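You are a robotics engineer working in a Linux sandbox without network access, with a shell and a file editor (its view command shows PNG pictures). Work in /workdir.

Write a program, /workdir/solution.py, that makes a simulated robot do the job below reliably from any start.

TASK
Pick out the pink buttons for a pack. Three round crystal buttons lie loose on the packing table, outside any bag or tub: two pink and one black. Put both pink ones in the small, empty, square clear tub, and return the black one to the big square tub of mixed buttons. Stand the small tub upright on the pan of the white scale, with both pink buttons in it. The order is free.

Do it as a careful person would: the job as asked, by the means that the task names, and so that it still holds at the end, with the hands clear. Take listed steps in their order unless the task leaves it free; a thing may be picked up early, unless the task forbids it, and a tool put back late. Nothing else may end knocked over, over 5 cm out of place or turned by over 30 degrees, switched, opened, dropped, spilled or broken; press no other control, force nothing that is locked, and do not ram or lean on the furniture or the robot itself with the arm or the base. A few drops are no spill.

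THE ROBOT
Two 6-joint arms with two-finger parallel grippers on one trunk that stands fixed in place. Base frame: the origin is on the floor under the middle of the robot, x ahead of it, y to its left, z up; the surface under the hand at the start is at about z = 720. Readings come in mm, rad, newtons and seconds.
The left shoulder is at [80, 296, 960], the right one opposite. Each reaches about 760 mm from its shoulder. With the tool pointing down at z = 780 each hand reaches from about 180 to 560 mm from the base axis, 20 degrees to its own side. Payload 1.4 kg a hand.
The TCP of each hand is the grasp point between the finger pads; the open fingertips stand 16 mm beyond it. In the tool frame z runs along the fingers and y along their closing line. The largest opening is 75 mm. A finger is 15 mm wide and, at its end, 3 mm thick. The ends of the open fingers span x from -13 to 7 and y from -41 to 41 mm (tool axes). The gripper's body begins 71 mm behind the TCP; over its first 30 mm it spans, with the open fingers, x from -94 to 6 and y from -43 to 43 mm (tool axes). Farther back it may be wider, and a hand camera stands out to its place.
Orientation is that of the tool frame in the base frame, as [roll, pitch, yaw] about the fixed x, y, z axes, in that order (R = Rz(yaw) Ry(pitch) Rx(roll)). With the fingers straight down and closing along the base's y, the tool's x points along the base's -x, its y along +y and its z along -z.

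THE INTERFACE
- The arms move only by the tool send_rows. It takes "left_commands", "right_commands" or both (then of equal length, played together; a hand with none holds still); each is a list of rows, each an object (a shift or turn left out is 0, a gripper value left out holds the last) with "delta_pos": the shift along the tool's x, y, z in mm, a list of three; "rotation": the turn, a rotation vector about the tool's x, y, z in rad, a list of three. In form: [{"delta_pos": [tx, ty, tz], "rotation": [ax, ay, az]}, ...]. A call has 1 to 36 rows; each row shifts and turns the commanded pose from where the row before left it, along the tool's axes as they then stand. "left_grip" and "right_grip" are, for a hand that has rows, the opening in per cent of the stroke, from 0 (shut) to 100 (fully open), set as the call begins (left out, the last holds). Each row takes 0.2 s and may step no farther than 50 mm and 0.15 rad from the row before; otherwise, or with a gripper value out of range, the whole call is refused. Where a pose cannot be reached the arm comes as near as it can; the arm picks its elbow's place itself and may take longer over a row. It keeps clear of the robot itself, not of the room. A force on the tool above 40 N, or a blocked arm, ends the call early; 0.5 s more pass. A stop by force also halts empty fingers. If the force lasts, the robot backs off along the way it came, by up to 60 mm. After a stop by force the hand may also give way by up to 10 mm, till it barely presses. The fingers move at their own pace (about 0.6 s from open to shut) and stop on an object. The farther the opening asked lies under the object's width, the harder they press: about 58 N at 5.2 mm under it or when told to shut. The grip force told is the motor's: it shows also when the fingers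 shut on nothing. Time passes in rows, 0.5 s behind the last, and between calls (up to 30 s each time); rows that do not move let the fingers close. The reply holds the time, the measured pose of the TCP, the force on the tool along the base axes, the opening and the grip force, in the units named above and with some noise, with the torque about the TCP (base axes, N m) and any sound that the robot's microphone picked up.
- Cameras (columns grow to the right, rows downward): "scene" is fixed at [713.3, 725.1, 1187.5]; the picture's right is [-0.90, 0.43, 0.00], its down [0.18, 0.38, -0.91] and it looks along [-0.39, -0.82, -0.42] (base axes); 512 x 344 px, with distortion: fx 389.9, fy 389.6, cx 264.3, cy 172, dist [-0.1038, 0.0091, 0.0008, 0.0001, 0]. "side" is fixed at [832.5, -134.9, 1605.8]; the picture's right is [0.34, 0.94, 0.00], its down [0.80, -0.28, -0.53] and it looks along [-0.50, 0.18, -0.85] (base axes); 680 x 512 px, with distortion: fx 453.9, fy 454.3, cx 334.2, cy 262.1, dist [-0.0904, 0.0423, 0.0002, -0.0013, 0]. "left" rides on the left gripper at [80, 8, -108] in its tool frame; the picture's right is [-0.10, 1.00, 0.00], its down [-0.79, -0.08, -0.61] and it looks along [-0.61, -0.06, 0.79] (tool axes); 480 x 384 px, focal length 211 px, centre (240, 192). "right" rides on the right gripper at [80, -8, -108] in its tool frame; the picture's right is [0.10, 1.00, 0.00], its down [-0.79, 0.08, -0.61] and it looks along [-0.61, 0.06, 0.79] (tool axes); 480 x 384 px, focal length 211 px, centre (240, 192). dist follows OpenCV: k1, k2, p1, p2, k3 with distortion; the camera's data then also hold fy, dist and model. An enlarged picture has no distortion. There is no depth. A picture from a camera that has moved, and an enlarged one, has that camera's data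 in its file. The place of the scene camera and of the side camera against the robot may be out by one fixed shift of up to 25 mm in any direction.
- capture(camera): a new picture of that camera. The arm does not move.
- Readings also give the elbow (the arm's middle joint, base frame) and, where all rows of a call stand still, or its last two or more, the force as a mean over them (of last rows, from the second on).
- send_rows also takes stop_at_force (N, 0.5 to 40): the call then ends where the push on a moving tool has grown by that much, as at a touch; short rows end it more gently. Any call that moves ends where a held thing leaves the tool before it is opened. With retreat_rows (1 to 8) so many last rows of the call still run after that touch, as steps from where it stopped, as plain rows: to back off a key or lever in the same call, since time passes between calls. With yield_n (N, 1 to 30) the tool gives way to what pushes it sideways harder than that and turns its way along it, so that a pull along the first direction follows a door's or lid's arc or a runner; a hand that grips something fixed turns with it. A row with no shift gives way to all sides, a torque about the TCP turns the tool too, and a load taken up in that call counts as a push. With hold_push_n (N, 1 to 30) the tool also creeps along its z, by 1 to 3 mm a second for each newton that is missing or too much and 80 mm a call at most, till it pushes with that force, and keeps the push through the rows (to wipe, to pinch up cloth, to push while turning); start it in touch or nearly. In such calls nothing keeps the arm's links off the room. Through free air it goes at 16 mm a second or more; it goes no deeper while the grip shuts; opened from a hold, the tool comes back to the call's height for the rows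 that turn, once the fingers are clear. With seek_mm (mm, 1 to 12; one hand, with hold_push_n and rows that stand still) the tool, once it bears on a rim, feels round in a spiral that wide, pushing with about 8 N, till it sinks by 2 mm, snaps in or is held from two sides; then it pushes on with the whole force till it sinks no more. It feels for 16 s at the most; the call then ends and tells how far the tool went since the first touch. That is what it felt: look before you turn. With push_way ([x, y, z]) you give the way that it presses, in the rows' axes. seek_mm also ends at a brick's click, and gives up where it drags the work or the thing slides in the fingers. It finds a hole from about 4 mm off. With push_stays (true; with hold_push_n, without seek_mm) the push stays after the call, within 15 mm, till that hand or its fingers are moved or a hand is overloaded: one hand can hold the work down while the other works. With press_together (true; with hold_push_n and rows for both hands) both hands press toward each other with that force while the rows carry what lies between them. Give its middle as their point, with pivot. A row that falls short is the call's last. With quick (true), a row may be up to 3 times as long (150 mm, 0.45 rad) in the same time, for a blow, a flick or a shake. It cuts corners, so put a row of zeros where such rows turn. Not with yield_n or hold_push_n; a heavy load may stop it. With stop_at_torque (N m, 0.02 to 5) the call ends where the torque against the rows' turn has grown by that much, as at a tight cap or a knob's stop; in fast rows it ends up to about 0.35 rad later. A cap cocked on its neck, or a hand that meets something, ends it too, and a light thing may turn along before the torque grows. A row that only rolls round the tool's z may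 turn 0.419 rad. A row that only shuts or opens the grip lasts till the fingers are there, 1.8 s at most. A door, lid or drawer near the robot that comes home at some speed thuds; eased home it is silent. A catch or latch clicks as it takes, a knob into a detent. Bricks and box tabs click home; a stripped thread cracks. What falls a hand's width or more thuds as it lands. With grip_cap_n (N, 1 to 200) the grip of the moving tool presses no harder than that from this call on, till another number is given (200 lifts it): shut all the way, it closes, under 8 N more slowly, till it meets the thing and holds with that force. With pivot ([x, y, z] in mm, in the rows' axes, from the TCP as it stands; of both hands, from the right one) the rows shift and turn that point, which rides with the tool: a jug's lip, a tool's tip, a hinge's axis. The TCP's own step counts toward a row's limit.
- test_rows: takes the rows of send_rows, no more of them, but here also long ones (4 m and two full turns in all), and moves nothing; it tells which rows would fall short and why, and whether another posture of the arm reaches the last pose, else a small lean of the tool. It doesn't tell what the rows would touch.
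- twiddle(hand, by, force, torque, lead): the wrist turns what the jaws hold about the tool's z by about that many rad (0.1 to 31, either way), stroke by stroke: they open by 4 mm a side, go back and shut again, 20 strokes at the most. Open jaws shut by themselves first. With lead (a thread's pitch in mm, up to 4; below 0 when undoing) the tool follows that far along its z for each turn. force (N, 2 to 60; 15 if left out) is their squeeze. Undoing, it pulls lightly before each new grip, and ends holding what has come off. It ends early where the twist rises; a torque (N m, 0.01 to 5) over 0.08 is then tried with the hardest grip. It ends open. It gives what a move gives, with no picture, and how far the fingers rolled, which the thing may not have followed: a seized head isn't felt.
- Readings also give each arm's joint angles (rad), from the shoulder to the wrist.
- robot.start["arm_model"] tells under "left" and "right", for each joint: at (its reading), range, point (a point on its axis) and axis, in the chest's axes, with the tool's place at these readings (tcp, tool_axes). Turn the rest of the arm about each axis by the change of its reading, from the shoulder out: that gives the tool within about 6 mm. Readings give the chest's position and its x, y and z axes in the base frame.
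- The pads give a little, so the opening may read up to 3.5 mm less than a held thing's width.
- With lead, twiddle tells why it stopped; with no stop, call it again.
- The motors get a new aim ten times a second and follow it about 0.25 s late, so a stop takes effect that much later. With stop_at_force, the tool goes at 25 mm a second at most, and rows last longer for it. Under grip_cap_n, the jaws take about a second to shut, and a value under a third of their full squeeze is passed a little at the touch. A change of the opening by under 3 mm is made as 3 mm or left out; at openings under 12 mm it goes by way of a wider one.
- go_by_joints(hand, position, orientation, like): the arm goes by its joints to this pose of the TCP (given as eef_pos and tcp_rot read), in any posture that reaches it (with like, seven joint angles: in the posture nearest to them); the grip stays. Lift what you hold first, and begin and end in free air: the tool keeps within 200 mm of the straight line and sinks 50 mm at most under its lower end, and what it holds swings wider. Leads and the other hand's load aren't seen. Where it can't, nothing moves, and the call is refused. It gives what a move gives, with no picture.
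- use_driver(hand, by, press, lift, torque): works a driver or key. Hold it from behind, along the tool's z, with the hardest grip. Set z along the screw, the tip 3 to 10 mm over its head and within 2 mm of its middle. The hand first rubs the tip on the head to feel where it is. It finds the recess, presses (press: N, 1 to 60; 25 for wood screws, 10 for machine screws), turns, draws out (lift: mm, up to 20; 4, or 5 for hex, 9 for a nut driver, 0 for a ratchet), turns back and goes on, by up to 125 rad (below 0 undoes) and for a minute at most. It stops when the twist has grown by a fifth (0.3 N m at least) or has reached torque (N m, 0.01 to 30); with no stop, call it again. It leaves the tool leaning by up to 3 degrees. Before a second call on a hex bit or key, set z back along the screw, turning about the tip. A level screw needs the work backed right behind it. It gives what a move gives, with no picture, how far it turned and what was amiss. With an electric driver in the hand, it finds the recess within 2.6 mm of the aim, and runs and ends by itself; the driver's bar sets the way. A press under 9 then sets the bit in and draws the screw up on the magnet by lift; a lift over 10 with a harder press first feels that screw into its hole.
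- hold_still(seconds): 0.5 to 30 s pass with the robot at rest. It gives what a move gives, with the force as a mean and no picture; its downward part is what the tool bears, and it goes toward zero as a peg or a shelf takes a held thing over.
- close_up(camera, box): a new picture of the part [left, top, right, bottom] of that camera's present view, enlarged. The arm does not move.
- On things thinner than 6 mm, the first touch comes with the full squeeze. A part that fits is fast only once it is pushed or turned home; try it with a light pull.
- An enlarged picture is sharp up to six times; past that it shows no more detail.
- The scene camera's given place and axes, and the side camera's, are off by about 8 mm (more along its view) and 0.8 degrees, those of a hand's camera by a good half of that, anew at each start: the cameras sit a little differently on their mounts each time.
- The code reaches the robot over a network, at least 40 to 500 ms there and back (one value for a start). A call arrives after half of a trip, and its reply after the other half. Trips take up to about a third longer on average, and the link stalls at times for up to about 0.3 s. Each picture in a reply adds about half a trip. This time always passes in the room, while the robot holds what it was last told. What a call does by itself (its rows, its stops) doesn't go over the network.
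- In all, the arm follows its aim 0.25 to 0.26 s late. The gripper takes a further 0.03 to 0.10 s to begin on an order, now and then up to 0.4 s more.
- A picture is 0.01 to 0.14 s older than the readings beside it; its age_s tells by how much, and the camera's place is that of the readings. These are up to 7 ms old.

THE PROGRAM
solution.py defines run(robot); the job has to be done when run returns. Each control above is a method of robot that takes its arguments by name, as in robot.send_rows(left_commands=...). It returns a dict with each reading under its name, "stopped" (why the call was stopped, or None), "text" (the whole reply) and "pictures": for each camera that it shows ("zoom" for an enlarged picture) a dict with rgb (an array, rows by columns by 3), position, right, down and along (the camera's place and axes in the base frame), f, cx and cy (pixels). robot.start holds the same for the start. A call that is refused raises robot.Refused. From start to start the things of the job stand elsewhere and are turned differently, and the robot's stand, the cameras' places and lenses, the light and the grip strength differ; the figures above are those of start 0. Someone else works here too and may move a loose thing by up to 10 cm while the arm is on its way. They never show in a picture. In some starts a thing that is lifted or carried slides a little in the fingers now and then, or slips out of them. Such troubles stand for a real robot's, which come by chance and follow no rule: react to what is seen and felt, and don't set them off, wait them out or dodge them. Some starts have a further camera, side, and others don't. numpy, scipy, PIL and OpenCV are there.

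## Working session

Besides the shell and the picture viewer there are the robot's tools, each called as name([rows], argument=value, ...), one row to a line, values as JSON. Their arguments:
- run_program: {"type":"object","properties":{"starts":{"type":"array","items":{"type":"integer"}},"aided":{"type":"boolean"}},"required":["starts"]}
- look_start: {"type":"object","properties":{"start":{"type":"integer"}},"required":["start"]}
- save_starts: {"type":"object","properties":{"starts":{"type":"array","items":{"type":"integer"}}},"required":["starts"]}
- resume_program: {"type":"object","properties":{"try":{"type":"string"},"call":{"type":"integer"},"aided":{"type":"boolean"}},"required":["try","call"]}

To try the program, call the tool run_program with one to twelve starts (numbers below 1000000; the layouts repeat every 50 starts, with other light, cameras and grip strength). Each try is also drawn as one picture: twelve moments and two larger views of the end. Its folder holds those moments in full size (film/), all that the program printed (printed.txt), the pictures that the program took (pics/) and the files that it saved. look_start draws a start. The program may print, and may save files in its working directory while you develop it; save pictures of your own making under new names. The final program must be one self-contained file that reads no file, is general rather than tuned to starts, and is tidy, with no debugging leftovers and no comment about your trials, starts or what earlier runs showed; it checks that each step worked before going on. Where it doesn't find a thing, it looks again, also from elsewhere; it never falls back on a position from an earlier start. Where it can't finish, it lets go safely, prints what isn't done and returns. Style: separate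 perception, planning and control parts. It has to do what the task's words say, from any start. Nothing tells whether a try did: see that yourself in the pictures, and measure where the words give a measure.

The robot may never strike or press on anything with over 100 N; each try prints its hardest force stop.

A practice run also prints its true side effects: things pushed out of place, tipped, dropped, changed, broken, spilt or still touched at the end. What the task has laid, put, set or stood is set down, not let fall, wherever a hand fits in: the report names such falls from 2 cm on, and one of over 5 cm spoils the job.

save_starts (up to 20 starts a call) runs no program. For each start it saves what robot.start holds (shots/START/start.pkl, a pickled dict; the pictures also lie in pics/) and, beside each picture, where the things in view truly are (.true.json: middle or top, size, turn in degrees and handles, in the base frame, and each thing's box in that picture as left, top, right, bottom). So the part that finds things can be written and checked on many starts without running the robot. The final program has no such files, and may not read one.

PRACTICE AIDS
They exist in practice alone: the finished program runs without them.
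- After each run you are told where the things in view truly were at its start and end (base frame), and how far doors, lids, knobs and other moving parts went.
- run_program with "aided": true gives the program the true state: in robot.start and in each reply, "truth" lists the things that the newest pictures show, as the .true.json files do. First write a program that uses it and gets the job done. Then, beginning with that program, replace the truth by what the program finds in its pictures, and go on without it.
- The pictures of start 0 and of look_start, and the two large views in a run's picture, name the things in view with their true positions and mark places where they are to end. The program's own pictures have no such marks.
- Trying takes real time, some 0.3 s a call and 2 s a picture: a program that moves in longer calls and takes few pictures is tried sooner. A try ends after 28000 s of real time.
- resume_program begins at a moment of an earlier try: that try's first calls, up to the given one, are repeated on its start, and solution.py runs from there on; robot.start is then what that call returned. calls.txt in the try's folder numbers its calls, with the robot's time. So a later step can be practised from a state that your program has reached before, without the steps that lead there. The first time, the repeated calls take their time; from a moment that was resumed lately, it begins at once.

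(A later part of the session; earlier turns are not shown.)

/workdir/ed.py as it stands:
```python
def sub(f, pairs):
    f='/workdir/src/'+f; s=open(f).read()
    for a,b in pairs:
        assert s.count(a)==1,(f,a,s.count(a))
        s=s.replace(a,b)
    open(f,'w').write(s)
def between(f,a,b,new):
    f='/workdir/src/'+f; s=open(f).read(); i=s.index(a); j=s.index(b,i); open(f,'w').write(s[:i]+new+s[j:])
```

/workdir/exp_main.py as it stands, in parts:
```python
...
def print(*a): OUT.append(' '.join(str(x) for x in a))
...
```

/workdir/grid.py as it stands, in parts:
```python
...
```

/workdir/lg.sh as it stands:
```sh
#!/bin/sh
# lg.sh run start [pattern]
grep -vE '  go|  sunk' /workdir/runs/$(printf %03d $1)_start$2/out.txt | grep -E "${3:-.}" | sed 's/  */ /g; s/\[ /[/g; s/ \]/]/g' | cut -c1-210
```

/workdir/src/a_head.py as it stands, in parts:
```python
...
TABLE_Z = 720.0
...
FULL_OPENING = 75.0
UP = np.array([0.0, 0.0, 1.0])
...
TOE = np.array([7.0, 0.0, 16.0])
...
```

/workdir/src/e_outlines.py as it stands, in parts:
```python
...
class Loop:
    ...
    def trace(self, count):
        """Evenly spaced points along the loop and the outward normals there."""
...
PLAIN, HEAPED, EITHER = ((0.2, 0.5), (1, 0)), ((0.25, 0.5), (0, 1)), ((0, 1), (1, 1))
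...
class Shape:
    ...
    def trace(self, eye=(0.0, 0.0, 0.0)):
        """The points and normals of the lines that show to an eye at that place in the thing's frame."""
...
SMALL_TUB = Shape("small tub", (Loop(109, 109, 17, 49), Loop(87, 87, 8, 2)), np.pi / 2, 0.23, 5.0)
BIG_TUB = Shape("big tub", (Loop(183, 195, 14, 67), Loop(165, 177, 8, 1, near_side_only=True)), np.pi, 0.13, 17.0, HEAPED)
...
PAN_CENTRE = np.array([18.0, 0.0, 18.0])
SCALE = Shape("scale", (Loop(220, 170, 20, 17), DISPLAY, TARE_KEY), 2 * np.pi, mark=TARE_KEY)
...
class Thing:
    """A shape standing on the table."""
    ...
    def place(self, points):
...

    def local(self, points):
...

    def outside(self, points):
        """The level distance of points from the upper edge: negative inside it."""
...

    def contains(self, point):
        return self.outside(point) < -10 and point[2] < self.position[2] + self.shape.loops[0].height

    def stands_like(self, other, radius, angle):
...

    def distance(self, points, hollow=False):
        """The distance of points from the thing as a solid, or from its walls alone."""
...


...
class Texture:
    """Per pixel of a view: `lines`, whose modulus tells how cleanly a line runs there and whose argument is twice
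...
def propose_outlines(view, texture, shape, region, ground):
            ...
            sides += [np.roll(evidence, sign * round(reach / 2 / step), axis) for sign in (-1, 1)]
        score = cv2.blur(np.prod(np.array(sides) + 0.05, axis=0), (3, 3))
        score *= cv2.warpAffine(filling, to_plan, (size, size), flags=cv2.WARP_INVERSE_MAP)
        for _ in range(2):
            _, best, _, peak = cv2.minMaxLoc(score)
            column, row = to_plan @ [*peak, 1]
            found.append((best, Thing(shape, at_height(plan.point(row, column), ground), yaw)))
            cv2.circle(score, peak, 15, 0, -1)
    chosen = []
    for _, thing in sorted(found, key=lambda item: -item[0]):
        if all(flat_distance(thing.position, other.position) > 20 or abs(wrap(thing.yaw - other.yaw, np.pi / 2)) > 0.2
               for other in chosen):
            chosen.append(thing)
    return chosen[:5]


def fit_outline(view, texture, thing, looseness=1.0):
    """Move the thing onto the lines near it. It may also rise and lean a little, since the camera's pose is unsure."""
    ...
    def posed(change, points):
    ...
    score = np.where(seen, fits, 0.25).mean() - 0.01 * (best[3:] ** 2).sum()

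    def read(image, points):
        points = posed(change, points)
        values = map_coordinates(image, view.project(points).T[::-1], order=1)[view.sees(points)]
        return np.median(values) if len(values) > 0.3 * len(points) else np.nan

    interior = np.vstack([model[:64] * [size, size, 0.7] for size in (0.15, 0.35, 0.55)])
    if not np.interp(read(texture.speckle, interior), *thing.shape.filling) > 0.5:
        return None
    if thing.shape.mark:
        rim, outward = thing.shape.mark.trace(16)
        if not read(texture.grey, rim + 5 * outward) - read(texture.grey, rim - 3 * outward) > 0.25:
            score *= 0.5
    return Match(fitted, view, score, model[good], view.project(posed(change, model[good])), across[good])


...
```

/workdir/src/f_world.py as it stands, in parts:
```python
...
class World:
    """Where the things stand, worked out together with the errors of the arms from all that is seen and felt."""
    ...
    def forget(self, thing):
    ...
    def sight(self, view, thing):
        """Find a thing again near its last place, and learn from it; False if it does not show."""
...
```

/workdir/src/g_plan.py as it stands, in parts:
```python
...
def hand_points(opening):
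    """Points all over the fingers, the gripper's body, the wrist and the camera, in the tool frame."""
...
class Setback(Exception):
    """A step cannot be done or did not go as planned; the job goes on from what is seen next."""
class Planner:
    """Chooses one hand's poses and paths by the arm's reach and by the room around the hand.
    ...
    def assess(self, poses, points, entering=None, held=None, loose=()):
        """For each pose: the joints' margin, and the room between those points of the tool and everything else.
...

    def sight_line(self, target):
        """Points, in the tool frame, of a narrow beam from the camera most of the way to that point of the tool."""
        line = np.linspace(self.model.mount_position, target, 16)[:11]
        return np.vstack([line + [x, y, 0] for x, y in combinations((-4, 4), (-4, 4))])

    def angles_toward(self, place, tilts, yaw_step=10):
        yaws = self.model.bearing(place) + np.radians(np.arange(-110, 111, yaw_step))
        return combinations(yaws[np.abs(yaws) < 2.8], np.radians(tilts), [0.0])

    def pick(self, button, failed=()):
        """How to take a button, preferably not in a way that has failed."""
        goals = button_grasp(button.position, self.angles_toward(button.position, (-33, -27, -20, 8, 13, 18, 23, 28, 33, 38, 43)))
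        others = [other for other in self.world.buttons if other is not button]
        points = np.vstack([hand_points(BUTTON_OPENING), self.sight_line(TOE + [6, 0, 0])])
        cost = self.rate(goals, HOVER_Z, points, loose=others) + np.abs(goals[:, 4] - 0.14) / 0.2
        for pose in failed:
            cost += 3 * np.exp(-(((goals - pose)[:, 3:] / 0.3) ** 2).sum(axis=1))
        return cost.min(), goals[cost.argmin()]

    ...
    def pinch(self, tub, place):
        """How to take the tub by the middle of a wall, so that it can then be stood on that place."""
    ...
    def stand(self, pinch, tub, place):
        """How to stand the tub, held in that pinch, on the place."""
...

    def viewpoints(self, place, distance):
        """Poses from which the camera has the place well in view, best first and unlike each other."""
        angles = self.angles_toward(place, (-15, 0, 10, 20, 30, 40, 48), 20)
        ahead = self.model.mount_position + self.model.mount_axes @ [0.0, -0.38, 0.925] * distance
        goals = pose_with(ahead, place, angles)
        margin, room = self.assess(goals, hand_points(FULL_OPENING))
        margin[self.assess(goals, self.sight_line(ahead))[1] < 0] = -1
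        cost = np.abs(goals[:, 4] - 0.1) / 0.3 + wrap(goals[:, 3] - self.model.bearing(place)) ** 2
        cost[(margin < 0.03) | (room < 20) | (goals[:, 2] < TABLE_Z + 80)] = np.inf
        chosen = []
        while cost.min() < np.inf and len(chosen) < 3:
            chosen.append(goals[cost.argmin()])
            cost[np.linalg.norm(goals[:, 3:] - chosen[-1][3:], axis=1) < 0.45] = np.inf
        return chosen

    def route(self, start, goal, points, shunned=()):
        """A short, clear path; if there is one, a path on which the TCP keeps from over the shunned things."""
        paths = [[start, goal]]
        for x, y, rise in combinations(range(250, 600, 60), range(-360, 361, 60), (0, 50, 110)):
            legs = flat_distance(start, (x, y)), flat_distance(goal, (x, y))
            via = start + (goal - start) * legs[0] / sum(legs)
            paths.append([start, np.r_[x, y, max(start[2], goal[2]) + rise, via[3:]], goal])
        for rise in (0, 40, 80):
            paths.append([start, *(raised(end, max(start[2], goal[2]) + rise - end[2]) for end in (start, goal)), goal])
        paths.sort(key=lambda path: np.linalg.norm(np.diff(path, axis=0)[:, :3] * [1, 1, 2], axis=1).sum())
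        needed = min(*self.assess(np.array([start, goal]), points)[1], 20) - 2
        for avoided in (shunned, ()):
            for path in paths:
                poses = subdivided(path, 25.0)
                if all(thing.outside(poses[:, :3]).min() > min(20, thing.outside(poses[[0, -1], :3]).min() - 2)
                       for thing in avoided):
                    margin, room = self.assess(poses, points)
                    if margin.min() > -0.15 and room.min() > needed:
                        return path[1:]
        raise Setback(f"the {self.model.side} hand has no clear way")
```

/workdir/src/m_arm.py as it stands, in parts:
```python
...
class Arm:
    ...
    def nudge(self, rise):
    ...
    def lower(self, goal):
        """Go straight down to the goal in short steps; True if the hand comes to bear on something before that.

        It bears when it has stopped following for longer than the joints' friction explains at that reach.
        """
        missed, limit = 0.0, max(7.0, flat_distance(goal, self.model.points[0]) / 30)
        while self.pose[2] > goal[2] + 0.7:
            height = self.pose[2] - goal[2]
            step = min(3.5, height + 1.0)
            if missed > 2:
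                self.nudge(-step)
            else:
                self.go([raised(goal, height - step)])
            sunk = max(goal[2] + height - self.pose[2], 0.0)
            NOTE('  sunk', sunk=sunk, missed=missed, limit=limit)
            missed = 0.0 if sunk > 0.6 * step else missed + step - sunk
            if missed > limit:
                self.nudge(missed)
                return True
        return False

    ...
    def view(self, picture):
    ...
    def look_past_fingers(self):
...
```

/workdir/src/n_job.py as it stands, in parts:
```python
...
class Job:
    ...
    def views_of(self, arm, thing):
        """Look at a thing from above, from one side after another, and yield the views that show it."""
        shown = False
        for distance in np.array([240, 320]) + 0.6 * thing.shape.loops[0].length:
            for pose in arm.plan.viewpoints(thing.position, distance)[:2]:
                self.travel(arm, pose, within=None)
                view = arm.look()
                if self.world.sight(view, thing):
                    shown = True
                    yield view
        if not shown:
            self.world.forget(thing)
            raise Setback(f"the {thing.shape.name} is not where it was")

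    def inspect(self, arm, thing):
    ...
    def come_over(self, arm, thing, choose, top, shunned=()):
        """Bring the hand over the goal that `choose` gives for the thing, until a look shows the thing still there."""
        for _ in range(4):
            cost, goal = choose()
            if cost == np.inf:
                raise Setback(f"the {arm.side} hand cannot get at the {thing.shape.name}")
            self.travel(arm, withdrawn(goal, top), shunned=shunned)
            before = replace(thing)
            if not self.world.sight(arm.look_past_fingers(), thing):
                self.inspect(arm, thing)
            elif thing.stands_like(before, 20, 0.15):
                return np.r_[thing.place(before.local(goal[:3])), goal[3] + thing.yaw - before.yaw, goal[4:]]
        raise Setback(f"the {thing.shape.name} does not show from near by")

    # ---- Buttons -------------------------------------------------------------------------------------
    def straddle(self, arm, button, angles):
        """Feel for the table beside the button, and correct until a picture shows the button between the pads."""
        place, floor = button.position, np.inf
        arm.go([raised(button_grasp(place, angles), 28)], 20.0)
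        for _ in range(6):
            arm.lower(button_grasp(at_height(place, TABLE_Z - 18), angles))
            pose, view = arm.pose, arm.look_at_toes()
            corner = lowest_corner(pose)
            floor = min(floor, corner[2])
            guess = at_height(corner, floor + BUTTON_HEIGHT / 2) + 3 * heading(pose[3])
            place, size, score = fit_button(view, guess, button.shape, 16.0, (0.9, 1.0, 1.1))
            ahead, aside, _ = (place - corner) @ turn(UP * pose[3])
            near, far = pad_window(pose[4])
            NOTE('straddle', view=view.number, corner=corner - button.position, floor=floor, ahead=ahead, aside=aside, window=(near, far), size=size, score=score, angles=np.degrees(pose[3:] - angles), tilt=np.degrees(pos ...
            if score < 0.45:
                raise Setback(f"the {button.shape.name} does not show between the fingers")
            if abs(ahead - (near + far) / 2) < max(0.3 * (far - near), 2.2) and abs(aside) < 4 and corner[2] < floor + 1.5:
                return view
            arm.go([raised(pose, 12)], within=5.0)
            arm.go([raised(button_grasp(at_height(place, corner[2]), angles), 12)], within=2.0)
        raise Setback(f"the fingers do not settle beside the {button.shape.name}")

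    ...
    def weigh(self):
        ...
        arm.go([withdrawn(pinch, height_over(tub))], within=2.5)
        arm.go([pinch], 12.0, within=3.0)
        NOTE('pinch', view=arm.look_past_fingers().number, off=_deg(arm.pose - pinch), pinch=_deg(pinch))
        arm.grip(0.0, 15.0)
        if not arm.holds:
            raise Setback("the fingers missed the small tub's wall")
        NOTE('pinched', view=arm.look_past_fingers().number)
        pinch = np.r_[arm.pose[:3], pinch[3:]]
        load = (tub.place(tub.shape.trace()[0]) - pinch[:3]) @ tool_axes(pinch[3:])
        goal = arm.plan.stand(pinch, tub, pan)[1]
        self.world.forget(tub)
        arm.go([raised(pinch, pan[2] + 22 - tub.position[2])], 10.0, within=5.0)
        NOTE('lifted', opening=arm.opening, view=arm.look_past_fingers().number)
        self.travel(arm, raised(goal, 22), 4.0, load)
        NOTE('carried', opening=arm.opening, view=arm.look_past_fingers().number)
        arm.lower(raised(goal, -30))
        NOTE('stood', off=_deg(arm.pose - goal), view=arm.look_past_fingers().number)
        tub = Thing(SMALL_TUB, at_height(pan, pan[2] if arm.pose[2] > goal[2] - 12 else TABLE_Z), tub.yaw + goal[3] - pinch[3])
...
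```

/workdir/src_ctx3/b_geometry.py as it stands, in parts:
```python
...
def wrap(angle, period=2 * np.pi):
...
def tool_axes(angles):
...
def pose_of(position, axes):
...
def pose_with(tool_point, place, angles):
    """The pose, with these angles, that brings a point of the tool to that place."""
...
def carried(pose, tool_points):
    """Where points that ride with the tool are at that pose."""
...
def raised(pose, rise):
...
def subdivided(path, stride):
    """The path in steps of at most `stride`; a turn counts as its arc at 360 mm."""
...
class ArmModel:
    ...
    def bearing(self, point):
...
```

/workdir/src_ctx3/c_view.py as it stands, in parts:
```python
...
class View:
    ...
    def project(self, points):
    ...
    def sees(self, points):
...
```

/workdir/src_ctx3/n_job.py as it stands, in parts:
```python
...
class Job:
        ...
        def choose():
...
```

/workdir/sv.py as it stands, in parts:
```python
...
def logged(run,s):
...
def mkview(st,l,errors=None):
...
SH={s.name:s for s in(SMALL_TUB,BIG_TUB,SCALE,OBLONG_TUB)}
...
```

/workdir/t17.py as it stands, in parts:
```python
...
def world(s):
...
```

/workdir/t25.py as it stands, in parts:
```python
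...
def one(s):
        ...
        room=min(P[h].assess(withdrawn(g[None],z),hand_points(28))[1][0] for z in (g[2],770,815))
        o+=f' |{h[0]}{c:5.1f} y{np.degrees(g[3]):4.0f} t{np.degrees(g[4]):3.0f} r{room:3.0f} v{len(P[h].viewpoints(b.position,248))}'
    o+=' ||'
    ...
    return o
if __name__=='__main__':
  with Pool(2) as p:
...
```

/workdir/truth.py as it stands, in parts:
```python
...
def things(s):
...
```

```bash
cd /workdir && ./lg.sh 15 1 "MOVED name=square|set_down|straddle" | cut -c1-170; echo; ./lg.sh 15 33 "MOVED name=square|set_down|straddle|SETBACK|TRUEB|packed|TEXT" | cut -c1-170; echo;  ./lg.sh 15 21 "sight|survey|SETBACK" | head -16 | cut -c1-130; python sv.py 15 21 19 20 21 22
```

```text
[69] straddle view=18 corner=[-0. -2.6 6.9] floor=726.93 ahead=-3.34 aside=1.03 window=[-0.8 7.6] size=0.98 score=0.93 angles=[0. 0.2 -0.1] tilt=18.22
[82] straddle view=19 corner=[-1.3 -9.5 7.] floor=726.93 ahead=3.15 aside=-0.81 window=[-0.8 7.8] size=1.00 score=0.90 angles=[-0. -0.2 0.1] tilt=17.75
[101] set_down corner=[-1.2 -13.4 7.8] opening=12.60
[129] straddle view=24 corner=[4.3 1.2 2.8] floor=722.78 ahead=-7.80 aside=3.31 window=[-6.9 2.8] size=0.94 score=0.90 angles=[0.3 0.3 -0.5] tilt=-19.74
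[144] straddle view=25 corner=[-0.4 0.4 3.1] floor=722.78 ahead=-2.83 aside=1.76 window=[-6.9 2.8] size=0.96 score=0.89 angles=[0.3 0.2 -0.3] tilt=-19.85
[164] set_down corner=[26.1 5.1 6.8] opening=12.60
[195] straddle view=31 corner=[-4.7 -1.5 0.8] floor=720.83 ahead=2.23 aside=-1.03 window=[-0.4 12.] size=0.94 score=0.89 angles=[-0.1 0.4 0.1] tilt=8.39
[210] set_down corner=[2.1 37.6 17.6] opening=13.00
[238] MOVED name=square tub since=237 was=[495.0, 94.0, 754.0] now=[536.0, 87.0, 754.0] yaw=[83. 100.]

[1] TRUEBUTTON at=[524.0, 200.0, 723.0]
[1] TRUEBUTTON at=[201.0, -122.0, 723.0]
[1] TRUEBUTTON at=[579.0, 223.0, 723.0]
[74] straddle view=19 corner=[-0.4 -1.6 11.4] floor=731.43 ahead=-0.21 aside=1.81 window=[-3.7 4.8] size=0.94 score=0.96 angles=[0.3 -0.9 -0.] tilt=-33.85
[75] TRUEBUTTON at=[202.0, -124.0, 723.0]
[91] set_down corner=[14.1 -10.8 7.7] opening=12.70
[97] packed view=21 places=[[-1.8 -18.3 5.]]
[119] straddle view=24 corner=[1.7 0.2 2.8] floor=722.85 ahead=-4.95 aside=-2.01 window=[-2.5 2.5] size=0.98 score=0.44 angles=[0.9 1.6 0.1] tilt=44.65
[119] SETBACK why=the pink button does not show between the fingers
[141] straddle view=27 corner=[2.7 -1. 6.5] floor=726.46 ahead=-1.27 aside=2.77 window=[-3.7 4.8] size=0.94 score=0.88 angles=[0.4 -0.9 -0.1] tilt=-33.90
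[142] TRUEBUTTON at=[526.0, 200.0, 723.0]
[162] set_down corner=[27. -12.7 4.9] opening=12.70
[168] packed view=29 places=[[7.5 -18.8 5.] [7.5 -18.8 5.]]
[193] straddle view=32 corner=[-3.9 2.8 1.5] floor=721.53 ahead=3.19 aside=-0.57 window=[-0.6 10.8] size=0.92 score=0.82 angles=[0. 0. 0.1] tilt=13.02
[194] SETBACK why=the left arm was stopped: stopped in row 4 (left hand): the held thing left the tool; the commanded pose is now the measured one
[224] straddle view=35 corner=[1.6 -0.9 1.] floor=721.01 ahead=-8.08 aside=-1.30 window=[-2.4 2.6] size=0.90 score=0.62 angles=[0.2 0.8 -1.4] tilt=43.81
[241] straddle view=36 corner=[-1.6 3.7 0.7] floor=720.69 ahead=-1.36 aside=-1.21 window=[-2.4 2.6] size=0.92 score=0.65 angles=[0.1 1.4 -0.6] tilt=44.37
[242] TRUEBUTTON at=[586.0, 208.0, 723.0]
[260] set_down corner=[38.5 -34.9 14.3] opening=12.50
[314] packed view=47 places=[[8.4 -1.9 5.] [8.4 -1.9 5.]]

[50] survey 0scale=[457. -119. 1. 7.] 1small tub=[231. 213. 54. 4.] 2big tub=[513. 152. 103. 7.] 3oblong tub=[438. 562. 95. 2.] 4p
[54] sight view=16 thing=pink button ok=True at=[218. -92.2 720.] moved=[-0.6 0.6 0.] turned=0.00
[56] sight view=17 thing=pink button ok=True at=[217.9 -92.3 720.] moved=[-0. -0.1 0.] turned=0.00
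[85] sight view=20 thing=small tub ok=True at=[230.2 212.7 720.] moved=[-0.9 -0.6 0.] turned=-0.07
[104] sight view=21 thing=small tub ok=True at=[229.8 212.6 720.] moved=[-0.4 -0.1 0.] turned=-0.17
[109] sight view=22 thing=pink button ok=True at=[328.6 340.6 720.] moved=[0. -1.7 0.] turned=0.00
[111] sight view=23 thing=pink button ok=True at=[328.7 340.4 720.] moved=[0.2 -0.2 0.] turned=0.00
[129] sight view=25 thing=small tub ok=False at=[230.3 212.3 720.] moved=[0. 0. 0.] turned=0.00
[132] sight view=26 thing=small tub ok=False at=[230.3 212.3 720.] moved=[0. 0. 0.] turned=0.00
[135] sight view=27 thing=small tub ok=True at=[231.1 212.3 720.] moved=[0.8 -0. 0.] turned=-0.23
[137] sight view=28 thing=small tub ok=False at=[231.1 212.3 720.] moved=[0. 0. 0.] turned=0.00
[140] sight view=29 thing=small tub ok=False at=[231.1 212.3 720.] moved=[0. 0. 0.] turned=0.00
[143] sight view=30 thing=small tub ok=True at=[231.4 212.3 720.] moved=[0.3 0. 0.] turned=-0.06
[145] sight view=31 thing=small tub ok=False at=[231.4 212.3 720.] moved=[0. 0. 0.] turned=0.00
[148] sight view=32 thing=small tub ok=False at=[231.4 212.3 720.] moved=[0. 0. 0.] turned=0.00
[151] sight view=33 thing=small tub ok=True at=[231.3 212.4 720.] moved=[-0.1 0.1 0.] turned=-0.05
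```

View /workdir/v/a.png

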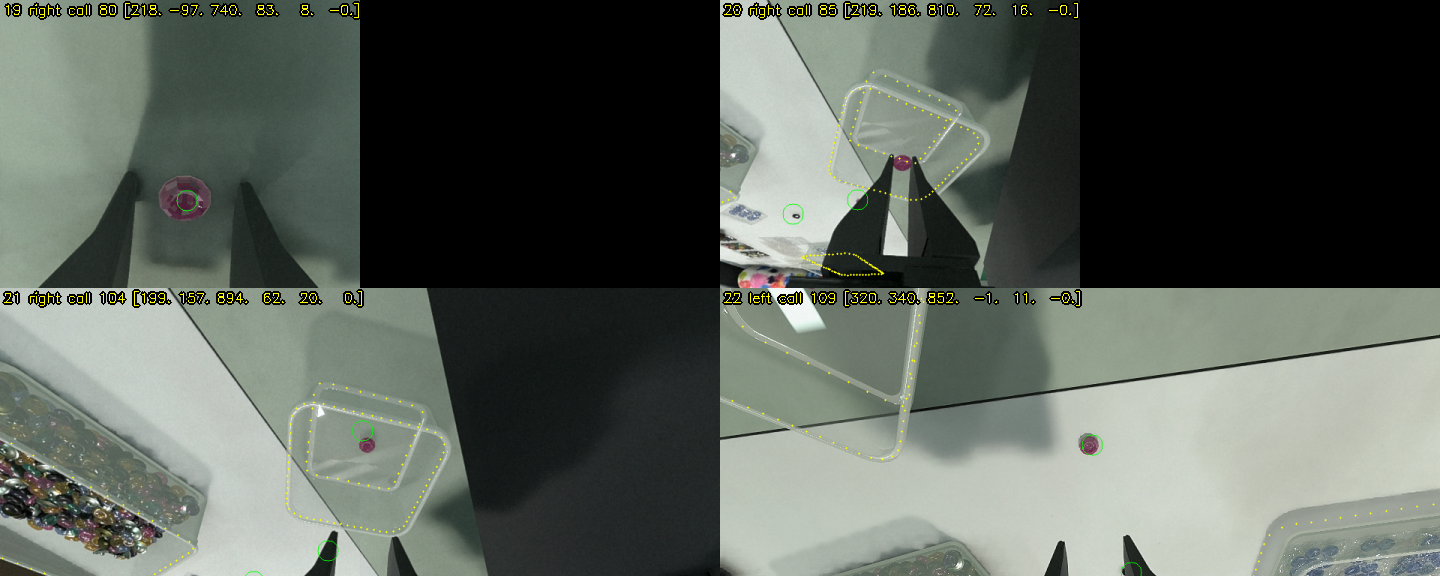

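```bash
cd /workdir && grep -E "^\[(22[0-9]|23[0-9]|240)\]" runs/015_start1/out.txt | grep -v sunk | sed 's/  */ /g; s/\[ /[/g; s/ \]/]/g' | cut -c1-150; python sv.py 15 21 25 26 27 28; cp v/a.png v/b.png;  python sv.py 15 1 35 36 37 38; python - <<'E'
import cv2,numpy as np
a,b=cv2.imread('/workdir/v/b.png'),cv2.imread('/workdir/v/a.png'); w=1440
f=lambda i:cv2.copyMakeBorder(i,0,0,0,w-i.shape[1],0)
cv2.imwrite('/workdir/v/a.png',np.vstack([f(a),f(b)]))
E
```

```text
[221] sight view=34 thing=scale ok=True at=[447.3 -127.4 720.] moved=[0.1 0.9 0.] turned=0.27
[221] go side=r n=1 to=[189.8 111. 902.8 61.7 10. 0.] d=325.89 miss_before=[-3.4 2.1 1.3 0.4 0.2 -0.]
[224] sight view=35 thing=small tub ok=True at=[205.4 140.9 720.] moved=[0.1 0.3 0.] turned=-0.04
[224] go side=r n=1 to=[244.9 98.2 809. 34. -10. 6.] d=109.71 miss_before=[2.6 -1.2 1.8 -0.1 0.4 0.2]
[226] sight view=36 thing=small tub ok=True at=[205.3 140.4 720.] moved=[-0.1 -0.5 0.] turned=-0.12
[226] go side=r n=1 to=[244.7 97.6 809. 33.9 -10. 6.] d=3.65 miss_before=[2.4 1.4 1.6 0.4 0. -0.2]
[227] go side=r n=1 to=[244.7 97.6 809. 33.9 -10. 6.] d=6.47 miss_before=[-0.2 -1.8 -6.2 -0.5 -0.9 -0.3]
[228] go side=r n=1 to=[234.4 97. 759. 33.9 -10. 6.] d=50.52 miss_before=[-1.6 -0.5 -0.2 0.1 0. -0.2]
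[229] go side=r n=1 to=[234.4 97. 759. 33.9 -10. 6.] d=7.20 miss_before=[2.8 1.8 6.4 0.2 0.9 0.1]
[230] go side=r n=1 to=[234.4 97. 759. 33.9 -10. 6.] d=3.03 miss_before=[-2. -1. -2.1 0.2 -0.4 -0.1]
[232] pinch view=37 off=[-0.1 -1.1 -1.2 -0.5 -0.4 -0.2] pinch=[234.4 97. 759. 33.9 -10. 6.]
[233] grip side=r asked=[0. 15.] width=2.40
[234] pinched view=38
[234] go side=r n=1 to=[235.4 98. 798.5 33.9 -10. 6.] d=40.00 miss_before=[1. 0.9 -0.5 -0.5 0.3 0.1]
[235] MOVED name=small tub since=234 was=[224.0, 143.0, 745.0] now=[224.0, 140.0, 775.0] yaw=[33. 34.]
[235] go side=r n=1 to=[235.4 98. 798.5 33.9 -10. 6.] d=6.94 miss_before=[0.7 -2.9 -6.3 -0. -0.4 -0.6]
[237] lifted opening=3.20 view=39
[237] go side=r n=2 to=[460.4 -178.7 798.5 -6.9 -10. 6.] d=356.09 miss_before=[-0.8 -1.3 -4.2 0.3 -0.1 -0.8]
[238] MOVED name=small tub since=237 was=[224.0, 140.0, 776.0] now=[478.0, -126.0, 802.0] yaw=[34. -8.]
[238] MOVED name=square tub since=237 was=[495.0, 94.0, 754.0] now=[536.0, 87.0, 754.0] yaw=[83. 100.]
[238] go side=r n=1 to=[460.4 -178.7 798.5 -6.9 -10. 6.] d=12.94 miss_before=[-3.2 2.8 12.2 -0.2 0.2 1.8]
[239] MOVED name=small tub since=238 was=[478.0, -126.0, 802.0] now=[481.0, -131.0, 787.0] yaw=[-8. -8.]
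[240] carried opening=2.60 view=40
[240] go side=r n=1 to=[460.4 -178.7 794. -6.9 -10. 6.] d=3.57 miss_before=[-0.7 -0.2 -1. -0.1 0.2 -0.3]
```

View /workdir/v/a.png

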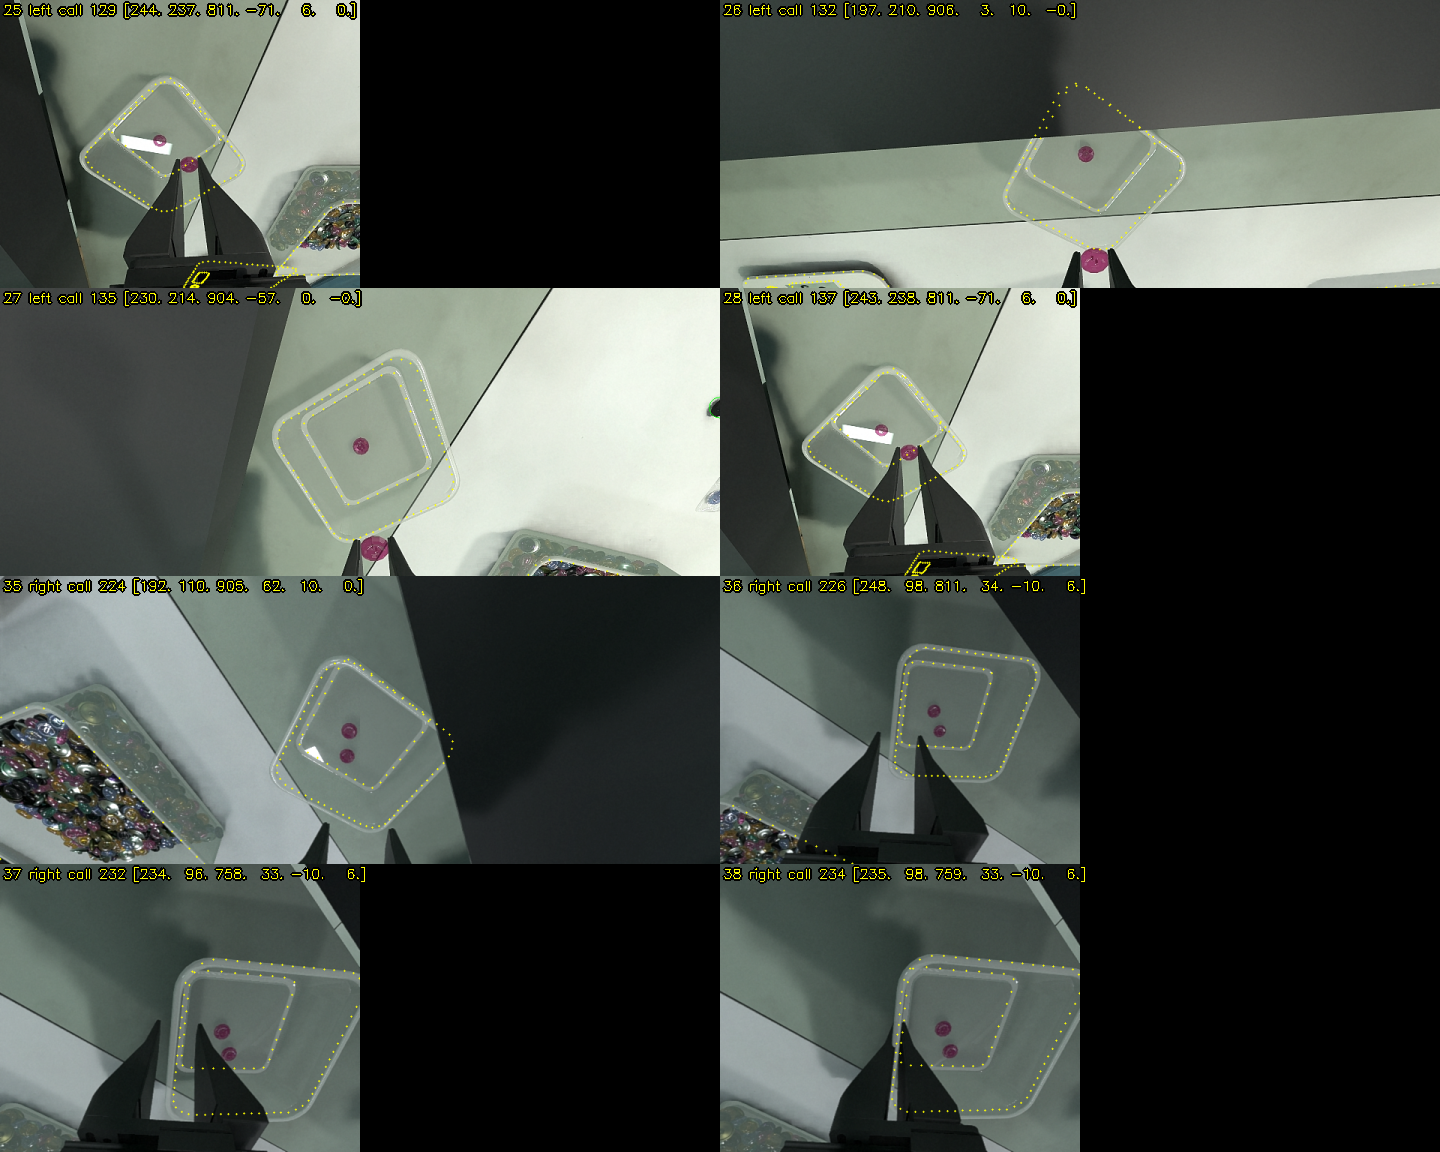

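```bash
cd /workdir && cat > t26.py <<'E'
from sv import *
st,L=logged(15,21)
import dataclasses
for k in(25,26,28,29,31):
    v=mkview(st,L[k]); th=Thing(SMALL_TUB,*L[k]['things']['small tub']); t=Texture(v)
    m=fit_outline(v,t,th,0.6); m2=fit_outline(v,t,Thing(dataclasses.replace(SMALL_TUB,filling=EITHER),th.position,th.yaw),0.6)
    model=th.shape.trace()[0]; I=th.place(np.vstack([model[:64]*[s,s,.7] for s in(.15,.35,.55)])); sp=map_coordinates(t.speckle,v.project(I).T[::-1],order=1)[v.sees(I)]
    print(k,m and m.score,m2 and m2.score,np.percentile(sp,[10,25,50,75]).round(2).tolist())
st,L=logged(15,1); l=L[39]; v=mkview(st,l); W=World({'right':v.model}); W.things={SH[n]:Thing(SH[n],*p) for n,p in l['things'].items()}
P=Planner(v.model,W); tub=Thing(SMALL_TUB,*L[38]['things']['small tub']); pinch=np.r_[235.4,98,758.5,np.radians([33.9,-10,6])]
load=(tub.place(tub.shape.trace()[0])-pinch[:3])@tool_axes(pinch[3:]); a=pose_of(v.tcp,v.tool); g=np.r_[460.4,-178.7,798.5,np.radians([-6.9,-10,6])]
pts=np.vstack([hand_points(3),load]); path=P.route(a,g,pts); print(np.array(path)[:,:3]); ps=subdivided([a,*path],25)
print(P.assess(ps,pts)[1]); print(W.things[BIG_TUB].distance(carried(ps,pts)).min(axis=1))
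E
python t26.py
```

```text
25 None 0.7357962529453648 [0.05, 0.14, 0.52, 0.81]
26 0.5207514339963246 0.5207514339963246 [0.02, 0.03, 0.06, 0.25]
28 None 0.7365091483424712 [0.04, 0.15, 0.51, 0.8]
29 0.4769398215183587 0.4769398215183587 [0.03, 0.04, 0.05, 0.27]
31 None 0.7339626477051896 [0.04, 0.15, 0.51, 0.8]
[[ 250.    60.   798.5]
 [ 460.4 -178.7  798.5]]
[-7.6  1.8 11.5 30.5 41.6 37.2 26.7 18.3  5.3 -9.3  4.  20.9 24.8 24.8 24.9 25. ]
[60.6 57.5 56.4 50.3 41.6 37.2 26.7 18.3  5.3 -9.3  4.  20.9 31.6 46.4 62.8 79.2]
```

```bash
cd /workdir && grep -E "^\[(19[1-5]|24[12])\]" runs/015_start33/out.txt | grep -v sunk | sed 's/  */ /g; s/\[ /[/g; s/ \]/]/g' | cut -c1-150; ./lg.sh 15 33 "sight|pinch|weighed|stood" | tail -14 | cut -c1-110; python sv.py 15 33 23 24 31 32 35 36
```

```text
[192] lower touched=True off=[0.9 1.2 19.5 0. 0. 0.1]
[193] straddle view=32 corner=[-3.9 2.8 1.5] floor=721.53 ahead=3.19 aside=-0.57 window=[-0.6 10.8] size=0.92 score=0.82 angles=[0. 0. 0.1] tilt=13.02
[194] SETBACK why=the left arm was stopped: stopped in row 4 (left hand): the held thing left the tool; the commanded pose is now the measured one
[195] grip side=l asked=[24.] width=23.90
[195] go side=l n=1 to=[569. 223.2 754.2 -18.9 12.7 -0.1] d=12.00 miss_before=[0.9 1.5 7.1 -0.1 -0.3 -0.1]
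[241] straddle view=36 corner=[-1.6 3.7 0.7] floor=720.69 ahead=-1.36 aside=-1.21 window=[-2.4 2.6] size=0.92 score=0.65 angles=[0.1 1.4 -0.6] tilt=44
[242] TRUEBUTTON at=[586.0, 208.0, 723.0]
[242] grip side=l asked=[0.] width=12.50
[242] go side=l n=1 to=[570.8 213.5 749. -60.4 44.3 0.1] d=12.00 miss_before=[3.7 -1.3 3.2 0.2 1.3 0.1]
[175] sight view=31 thing=black button ok=True at=[569.9 221.1 720.] moved=[0.1 -0.5 0.] turned=0.00
[201] sight view=33 thing=black button ok=True at=[572.7 203.4 720.] moved=[2.9 -17.8 0.] turned=0.00
[205] sight view=34 thing=black button ok=True at=[573.5 204.1 720.] moved=[0.8 0.7 0.] turned=0.00
[247] sight view=37 thing=big tub ok=True at=[538.7 67.6 720.] moved=[0.5 -0.7 0.] turned=-0.18
[266] sight view=38 thing=big tub ok=True at=[538.8 67.7 720.] moved=[0.2 0.1 0.] turned=0.03
[271] sight view=39 thing=scale ok=True at=[448.9 -183.3 720.] moved=[-0.4 0.1 0.] turned=0.07
[274] sight view=40 thing=small tub ok=True at=[205.9 164.2 720.] moved=[-0.8 -0. 0.] turned=-0.00
[276] sight view=41 thing=small tub ok=True at=[206. 163.9 720.] moved=[0. -0.3 0.] turned=0.17
[285] pinch view=42 off=[-0.1 -1.2 -0.5 0.1 -0.2 -0.2] pinch=[256. 148.9 759. 73.3 8. 6.]
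[287] pinched view=43
[308] stood off=[2.4 0.5 -2.1 0. 0.8 -0.1] view=46
[314] sight view=47 thing=small tub ok=True at=[467.6 -182. 738.] moved=[1.9 2. 0.] turned=0.19
[317] sight view=48 thing=scale ok=True at=[447.7 -183.8 720.] moved=[-0. 0.2 0.] turned=0.04
[317] weighed at=[1.9 1.9 0.]
```

View /workdir/v/a.png

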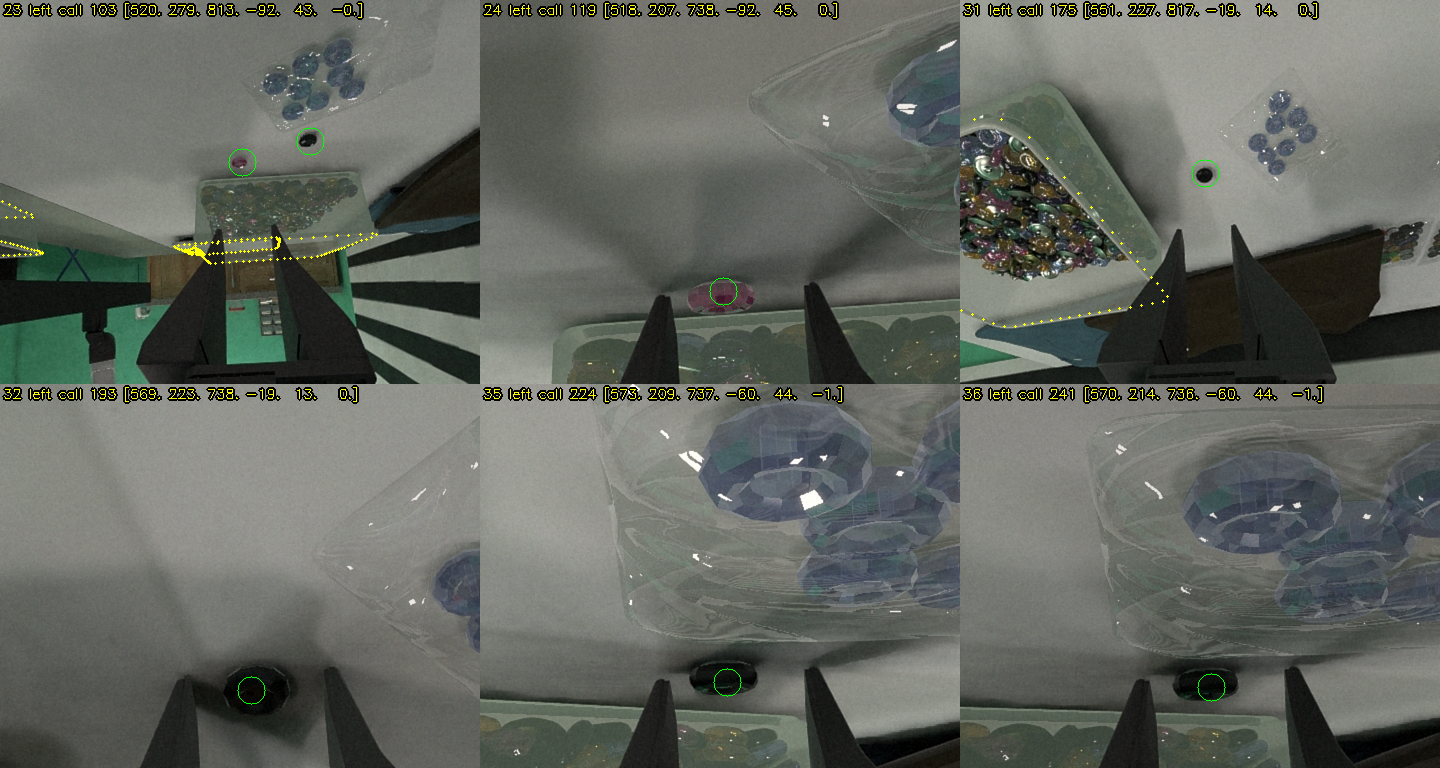

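```bash
cd /workdir && python - <<'E'
from ed import *
sub('e_outlines.py',[
('''    def read(image, points):
        points = posed(change, points)
        values = map_coordinates(image, view.project(points).T[::-1], order=1)[view.sees(points)]
        return np.median(values) if len(values) > 0.3 * len(points) else np.nan
''','''    def read(image, points, percentile=50):
        points = posed(change, points)
        values = map_coordinates(image, view.project(points).T[::-1], order=1)[view.sees(points)]
        return np.percentile(values, percentile) if len(values) > 0.3 * len(points) else np.nan
'''),
('''    if not np.interp(read(texture.speckle, interior), *thing.shape.filling) > 0.5:''',
 '''    if not np.max(np.interp(read(texture.speckle, interior, (25, 50)), *thing.shape.filling)) > 0.5:'''),
('''    def contains(self''','''    def walls(self):
        """Points all over the walls."""
        rim, outward = self.shape.loops[0].trace(40)
        depths = np.linspace(0, self.shape.loops[0].height, 4)
        return self.place(np.vstack([rim - depth * (UP + self.shape.draft * outward) for depth in depths]))

    def contains(self'''),
])
between('g_plan.py','    def sight_line(','    def angles_toward(','''    def sight_line(self, target, radius):
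        """Points, in the tool frame, of a cone from the camera most of the way to a disc round that point of the tool."""
        ends = target + radius * np.array([(1, 0, 0), (-1, 0, 0), (0, 1, 0), (0, -1, 0)]) @ self.model.mount_axes.T
        return np.linspace(self.model.mount_position, ends, 16)[:11].reshape(-1, 3)

''')
between('g_plan.py','    def viewpoints(','        chosen = []','''    def viewpoints(self, thing, distance):
        """Poses from which the camera has the thing well in view, best first and unlike each other."""
        place = thing.position
        ahead = self.model.mount_position + self.model.mount_axes @ [0.0, -0.38, 0.925] * distance
        goals = pose_with(ahead, place, self.angles_toward(place, (-15, 0, 10, 20, 30, 40, 48), 20))
        margin, room = self.assess(goals, hand_points(FULL_OPENING))
        hidden = self.assess(goals, self.sight_line(ahead, thing.shape.loops[0].width / 2 + 10), held=thing)[1] < 0
        cost = np.abs(goals[:, 4] - 0.1) / 0.3 + wrap(goals[:, 3] - self.model.bearing(place)) ** 2 + 5 * hidden
        cost[(margin < 0.03) | (room < 20) | (goals[:, 2] < TABLE_Z + 80)] = np.inf
''')
between('g_plan.py','        needed = min(','        raise Setback(f"the {self.model.side} hand has no clear way")','''        end_room, options = self.assess(np.array([start, goal]), points)[1], []
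        for path in paths:
            poses = subdivided(path, 20.0)
            margin, room = self.assess(poses, points)
            from_ends = np.linalg.norm(poses[:, None, :3] - poses[[0, -1], :3], axis=2)
            lack = (np.minimum((end_room - 2 + 0.2 * from_ends).min(axis=1), 20) - room).max()
            strays = any(thing.outside(poses[:, :3]).min() < min(20, thing.outside(poses[[0, -1], :3]).min() - 2)
                         for thing in shunned)
            if margin.min() > -0.15 and lack < 12:
                if lack <= 0 and not strays:
                    return path[1:]
                options.append((max(lack, 0) + 4 * strays, path))
        if options:
            return min(options, key=lambda option: option[0])[1][1:]
''')
sub('g_plan.py',[('self.sight_line(TOE + [6, 0, 0])','self.sight_line(TOE, 16)'),
('''        """A short, clear path; if there is one, a path on which the TCP keeps from over the shunned things."""''',
 '''        """A short path that has room, which it may lack only near its ends, and keeps from over the shunned things."""''')])
sub('m_arm.py',[('self.nudge(missed)','self.nudge(0.7 * missed)')])
sub('n_job.py',[
('arm.plan.viewpoints(thing.position, distance)','arm.plan.viewpoints(thing, distance)'),
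('score < 0.45','score < 0.33'),
('''        for _ in range(4):
            cost, goal = choose()''','''        confirmed = False
        for _ in range(5):
            cost, goal = choose()'''),
('''            if not self.world.sight(arm.look_past_fingers(), thing):
                self.inspect(arm, thing)
            elif thing.stands_like(before, 20, 0.15):
                return np.r_[thing.place(before.local(goal[:3])), goal[3] + thing.yaw - before.yaw, goal[4:]]
        raise Setback(f"the {thing.shape.name} does not show from near by")
''','''            if not (self.world.sight(arm.look_past_fingers(), thing) or confirmed):
                self.inspect(arm, thing)
                confirmed = thing.stands_like(before, 20, 0.15)
            elif thing.stands_like(before, 20, 0.15):
                return np.r_[thing.place(before.local(goal[:3])), goal[3] + thing.yaw - before.yaw, goal[4:]]
        raise Setback(f"the {thing.shape.name} does not stay in one place")
'''),
('''        """Bring the hand over the goal that `choose` gives for the thing, until a look shows the thing still there."""
''','''        """Bring the hand over the goal that `choose` gives for the thing, until a look shows the thing still there.

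        If the thing does not show from over the goal, a look from elsewhere has to do.
        """
'''),
('load = (tub.place(tub.shape.trace()[0]) - pinch','load = (tub.walls() - pinch'),
('raised(pinch, pan[2] + 22 - tub.position[2])','raised(pinch, 22)'),
])
E
sed -i 's/viewpoints(b.position,248)/viewpoints(b,248)/' t25.py; ./build.sh; python t25.py 1 8 21 32 33; cat > t27.py <<'E'
from t17 import *
def one(s):
    W,P=world(s); p=P['right']; tub=W.things[SMALL_TUB]; pan=W.things[SCALE].place(PAN_CENTRE); t=time.time()
    c,g=p.pinch(tub,pan); goal=p.stand(g,tub,pan)[1]; pts=np.vstack([hand_points(3),(tub.walls()-g[:3])@tool_axes(g[3:])]); W.forget(tub)
    try: path=p.route(raised(g,22),raised(goal,22),pts)
    except Setback as e: return f'{s} {e}'
    ps=subdivided([raised(g,22),*path],10); r=p.assess(ps,pts)[1]
    return f'{s} via {path[0][:3].round() if len(path)>1 else ""} n{len(path)} room {r[0]:.0f} {r[4:-2].min():.0f} {r[-1]:.0f} zmax {ps[:,2].max()-g[2]:.0f} {time.time()-t:.0f}s'
if __name__=='__main__':
  with Pool(2) as p: print(' | '.join(p.imap(one,[int(a) for a in sys.argv[1:]] or range(40))))
E
python t27.py
```

```text
1547 solution.py
 1 |r  1.2 y  92 t 18 r 20 v3 |l  4.5 y -80 t 43 r 19 v3 |l  0.7 y  -2 t  8 r 55 v3 || l 1.1 r 2.5 B 0.5 t  6 z17 T 4.3
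 8 |r  3.1 y  71 t-20 r 16 v3 |l  0.3 y -11 t  8 r 24 v3 |l  2.9 y -79 t 28 r 19 v3 || l 0.5 r 1.5 B 2.2 t 24 z17 T 4.1
21 |l  0.7 y -87 t  8 r 18 v3 |l  0.0 y   6 t  8 r 54 v3 |l  0.3 y   8 t  8 r 82 v3 || l 1.1 r 1.5 B 0.6 t  6 z17 T 4.3
32 |r  8.3 y  20 t-33 r  9 v3 |l  0.1 y -42 t  8 r 23 v3 |l  0.0 y -14 t  8 r 32 v3 || l 0.4 r 0.7 B 1.4 t 15 z17 T 2.9
33 |r  3.8 y  32 t-33 r 22 v3 |l  5.4 y -92 t 43 r 17 v3 |l  1.7 y -18 t 13 r 17 v3 || l 1.3 r 2.9 B 0.9 t  6 z17 T 3.6
0 via [310. -60. 799.] n2 room 24 23 23 zmax 40 1s | 1 via [ 370. -180.  799.] n2 room 14 16 23 zmax 40 5s | 2 via [ 430. -120.  799.] n2 room 49 22 23 zmax 40 1s | 3 via [ 430. -180.  799.] n2 room 44 20 23 zmax 40 1s | 4 via [ 310. -180.  799.] n2 room 51 23 23 zmax 40 1s | 5 via [430.   0. 799.] n2 room 55 22 23 zmax 40 1s | 6 via [370. -60. 799.] n2 room 56 23 23 zmax 40 1s | 7 via [430. -60. 799.] n2 room 56 20 23 zmax 40 1s | 8 via [370. -60. 799.] n2 room 67 21 23 zmax 40 1s | 9 via [ 430. -180.  799.] n2 room 14 14 23 zmax 40 6s | 10 via [370. -60. 799.] n2 room 16 23 23 zmax 40 1s | 11 via [370. -60. 799.] n2 room 62 23 23 zmax 40 2s | 12 via [ 430. -120.  799.] n2 room 72 21 23 zmax 40 1s | 13 via [370. -60. 799.] n2 room 17 22 23 zmax 40 1s | 14 via [ 370. -180.  799.] n2 room 27 21 23 zmax 40 1s | 15 via [ 370. -120.  799.] n2 room 33 22 23 zmax 40 1s | 16 via [ 430. -180.  799.] n2 room 84 19 23 zmax 40 1s | 17 via [370. -60. 799.] n2 room 28 23 23 zmax 40 1s | 18 via [ 430. -120.  799.] n2 room 21 21 23 zmax 40 0s | 19 via [ 310. -180.  799.] n2 room 46 23 23 zmax 40 2s | 20 via [ 310. -120.  799.] n2 room 49 20 23 zmax 40 1s | 21 via [370. -60. 799.] n2 room 21 23 23 zmax 40 0s | 22 via [ 490. -180.  799.] n2 room 55 23 23 zmax 40 1s | 23 via [370. -60. 799.] n2 room 30 23 23 zmax 40 1s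 | 24 via [ 370. -180.  799.] n2 room 60 23 23 zmax 40 1s | 25 via [ 370. -120.  799.] n2 room 44 22 23 zmax 40 1s | 26 via [310. -60. 799.] n2 room 90 23 23 zmax 40 1s | 27 via [490. -60. 799.] n2 room 81 22 23 zmax 40 1s | 28 via [ 370. -180.  849.] n2 room 20 22 23 zmax 90 1s | 29 via [310. -60. 799.] n2 room 45 23 23 zmax 40 1s | 30 via [ 370. -120.  799.] n2 room 50 21 23 zmax 40 1s | 31 via [430. -60. 799.] n2 room 73 23 23 zmax 40 0s | 32 via [370. -60. 799.] n2 room 54 23 23 zmax 40 1s | 33 via [ 430. -180.  799.] n2 room 14 17 23 zmax 40 5s | 34 via [ 370. -120.  799.] n2 room 60 22 23 zmax 40 1s | 35 via [ 430. -120.  799.] n2 room 96 22 23 zmax 40 1s | 36 via [430. -60. 799.] n2 room 102 23 23 zmax 40 1s | 37 via [ 430. -240.  799.] n2 room 104 23 23 zmax 40 1s | 38 via [310. -60. 799.] n2 room 35 23 23 zmax 40 1s | 39 via [ 310. -120.  799.] n2 room 38 23 23 zmax 40 1s
```

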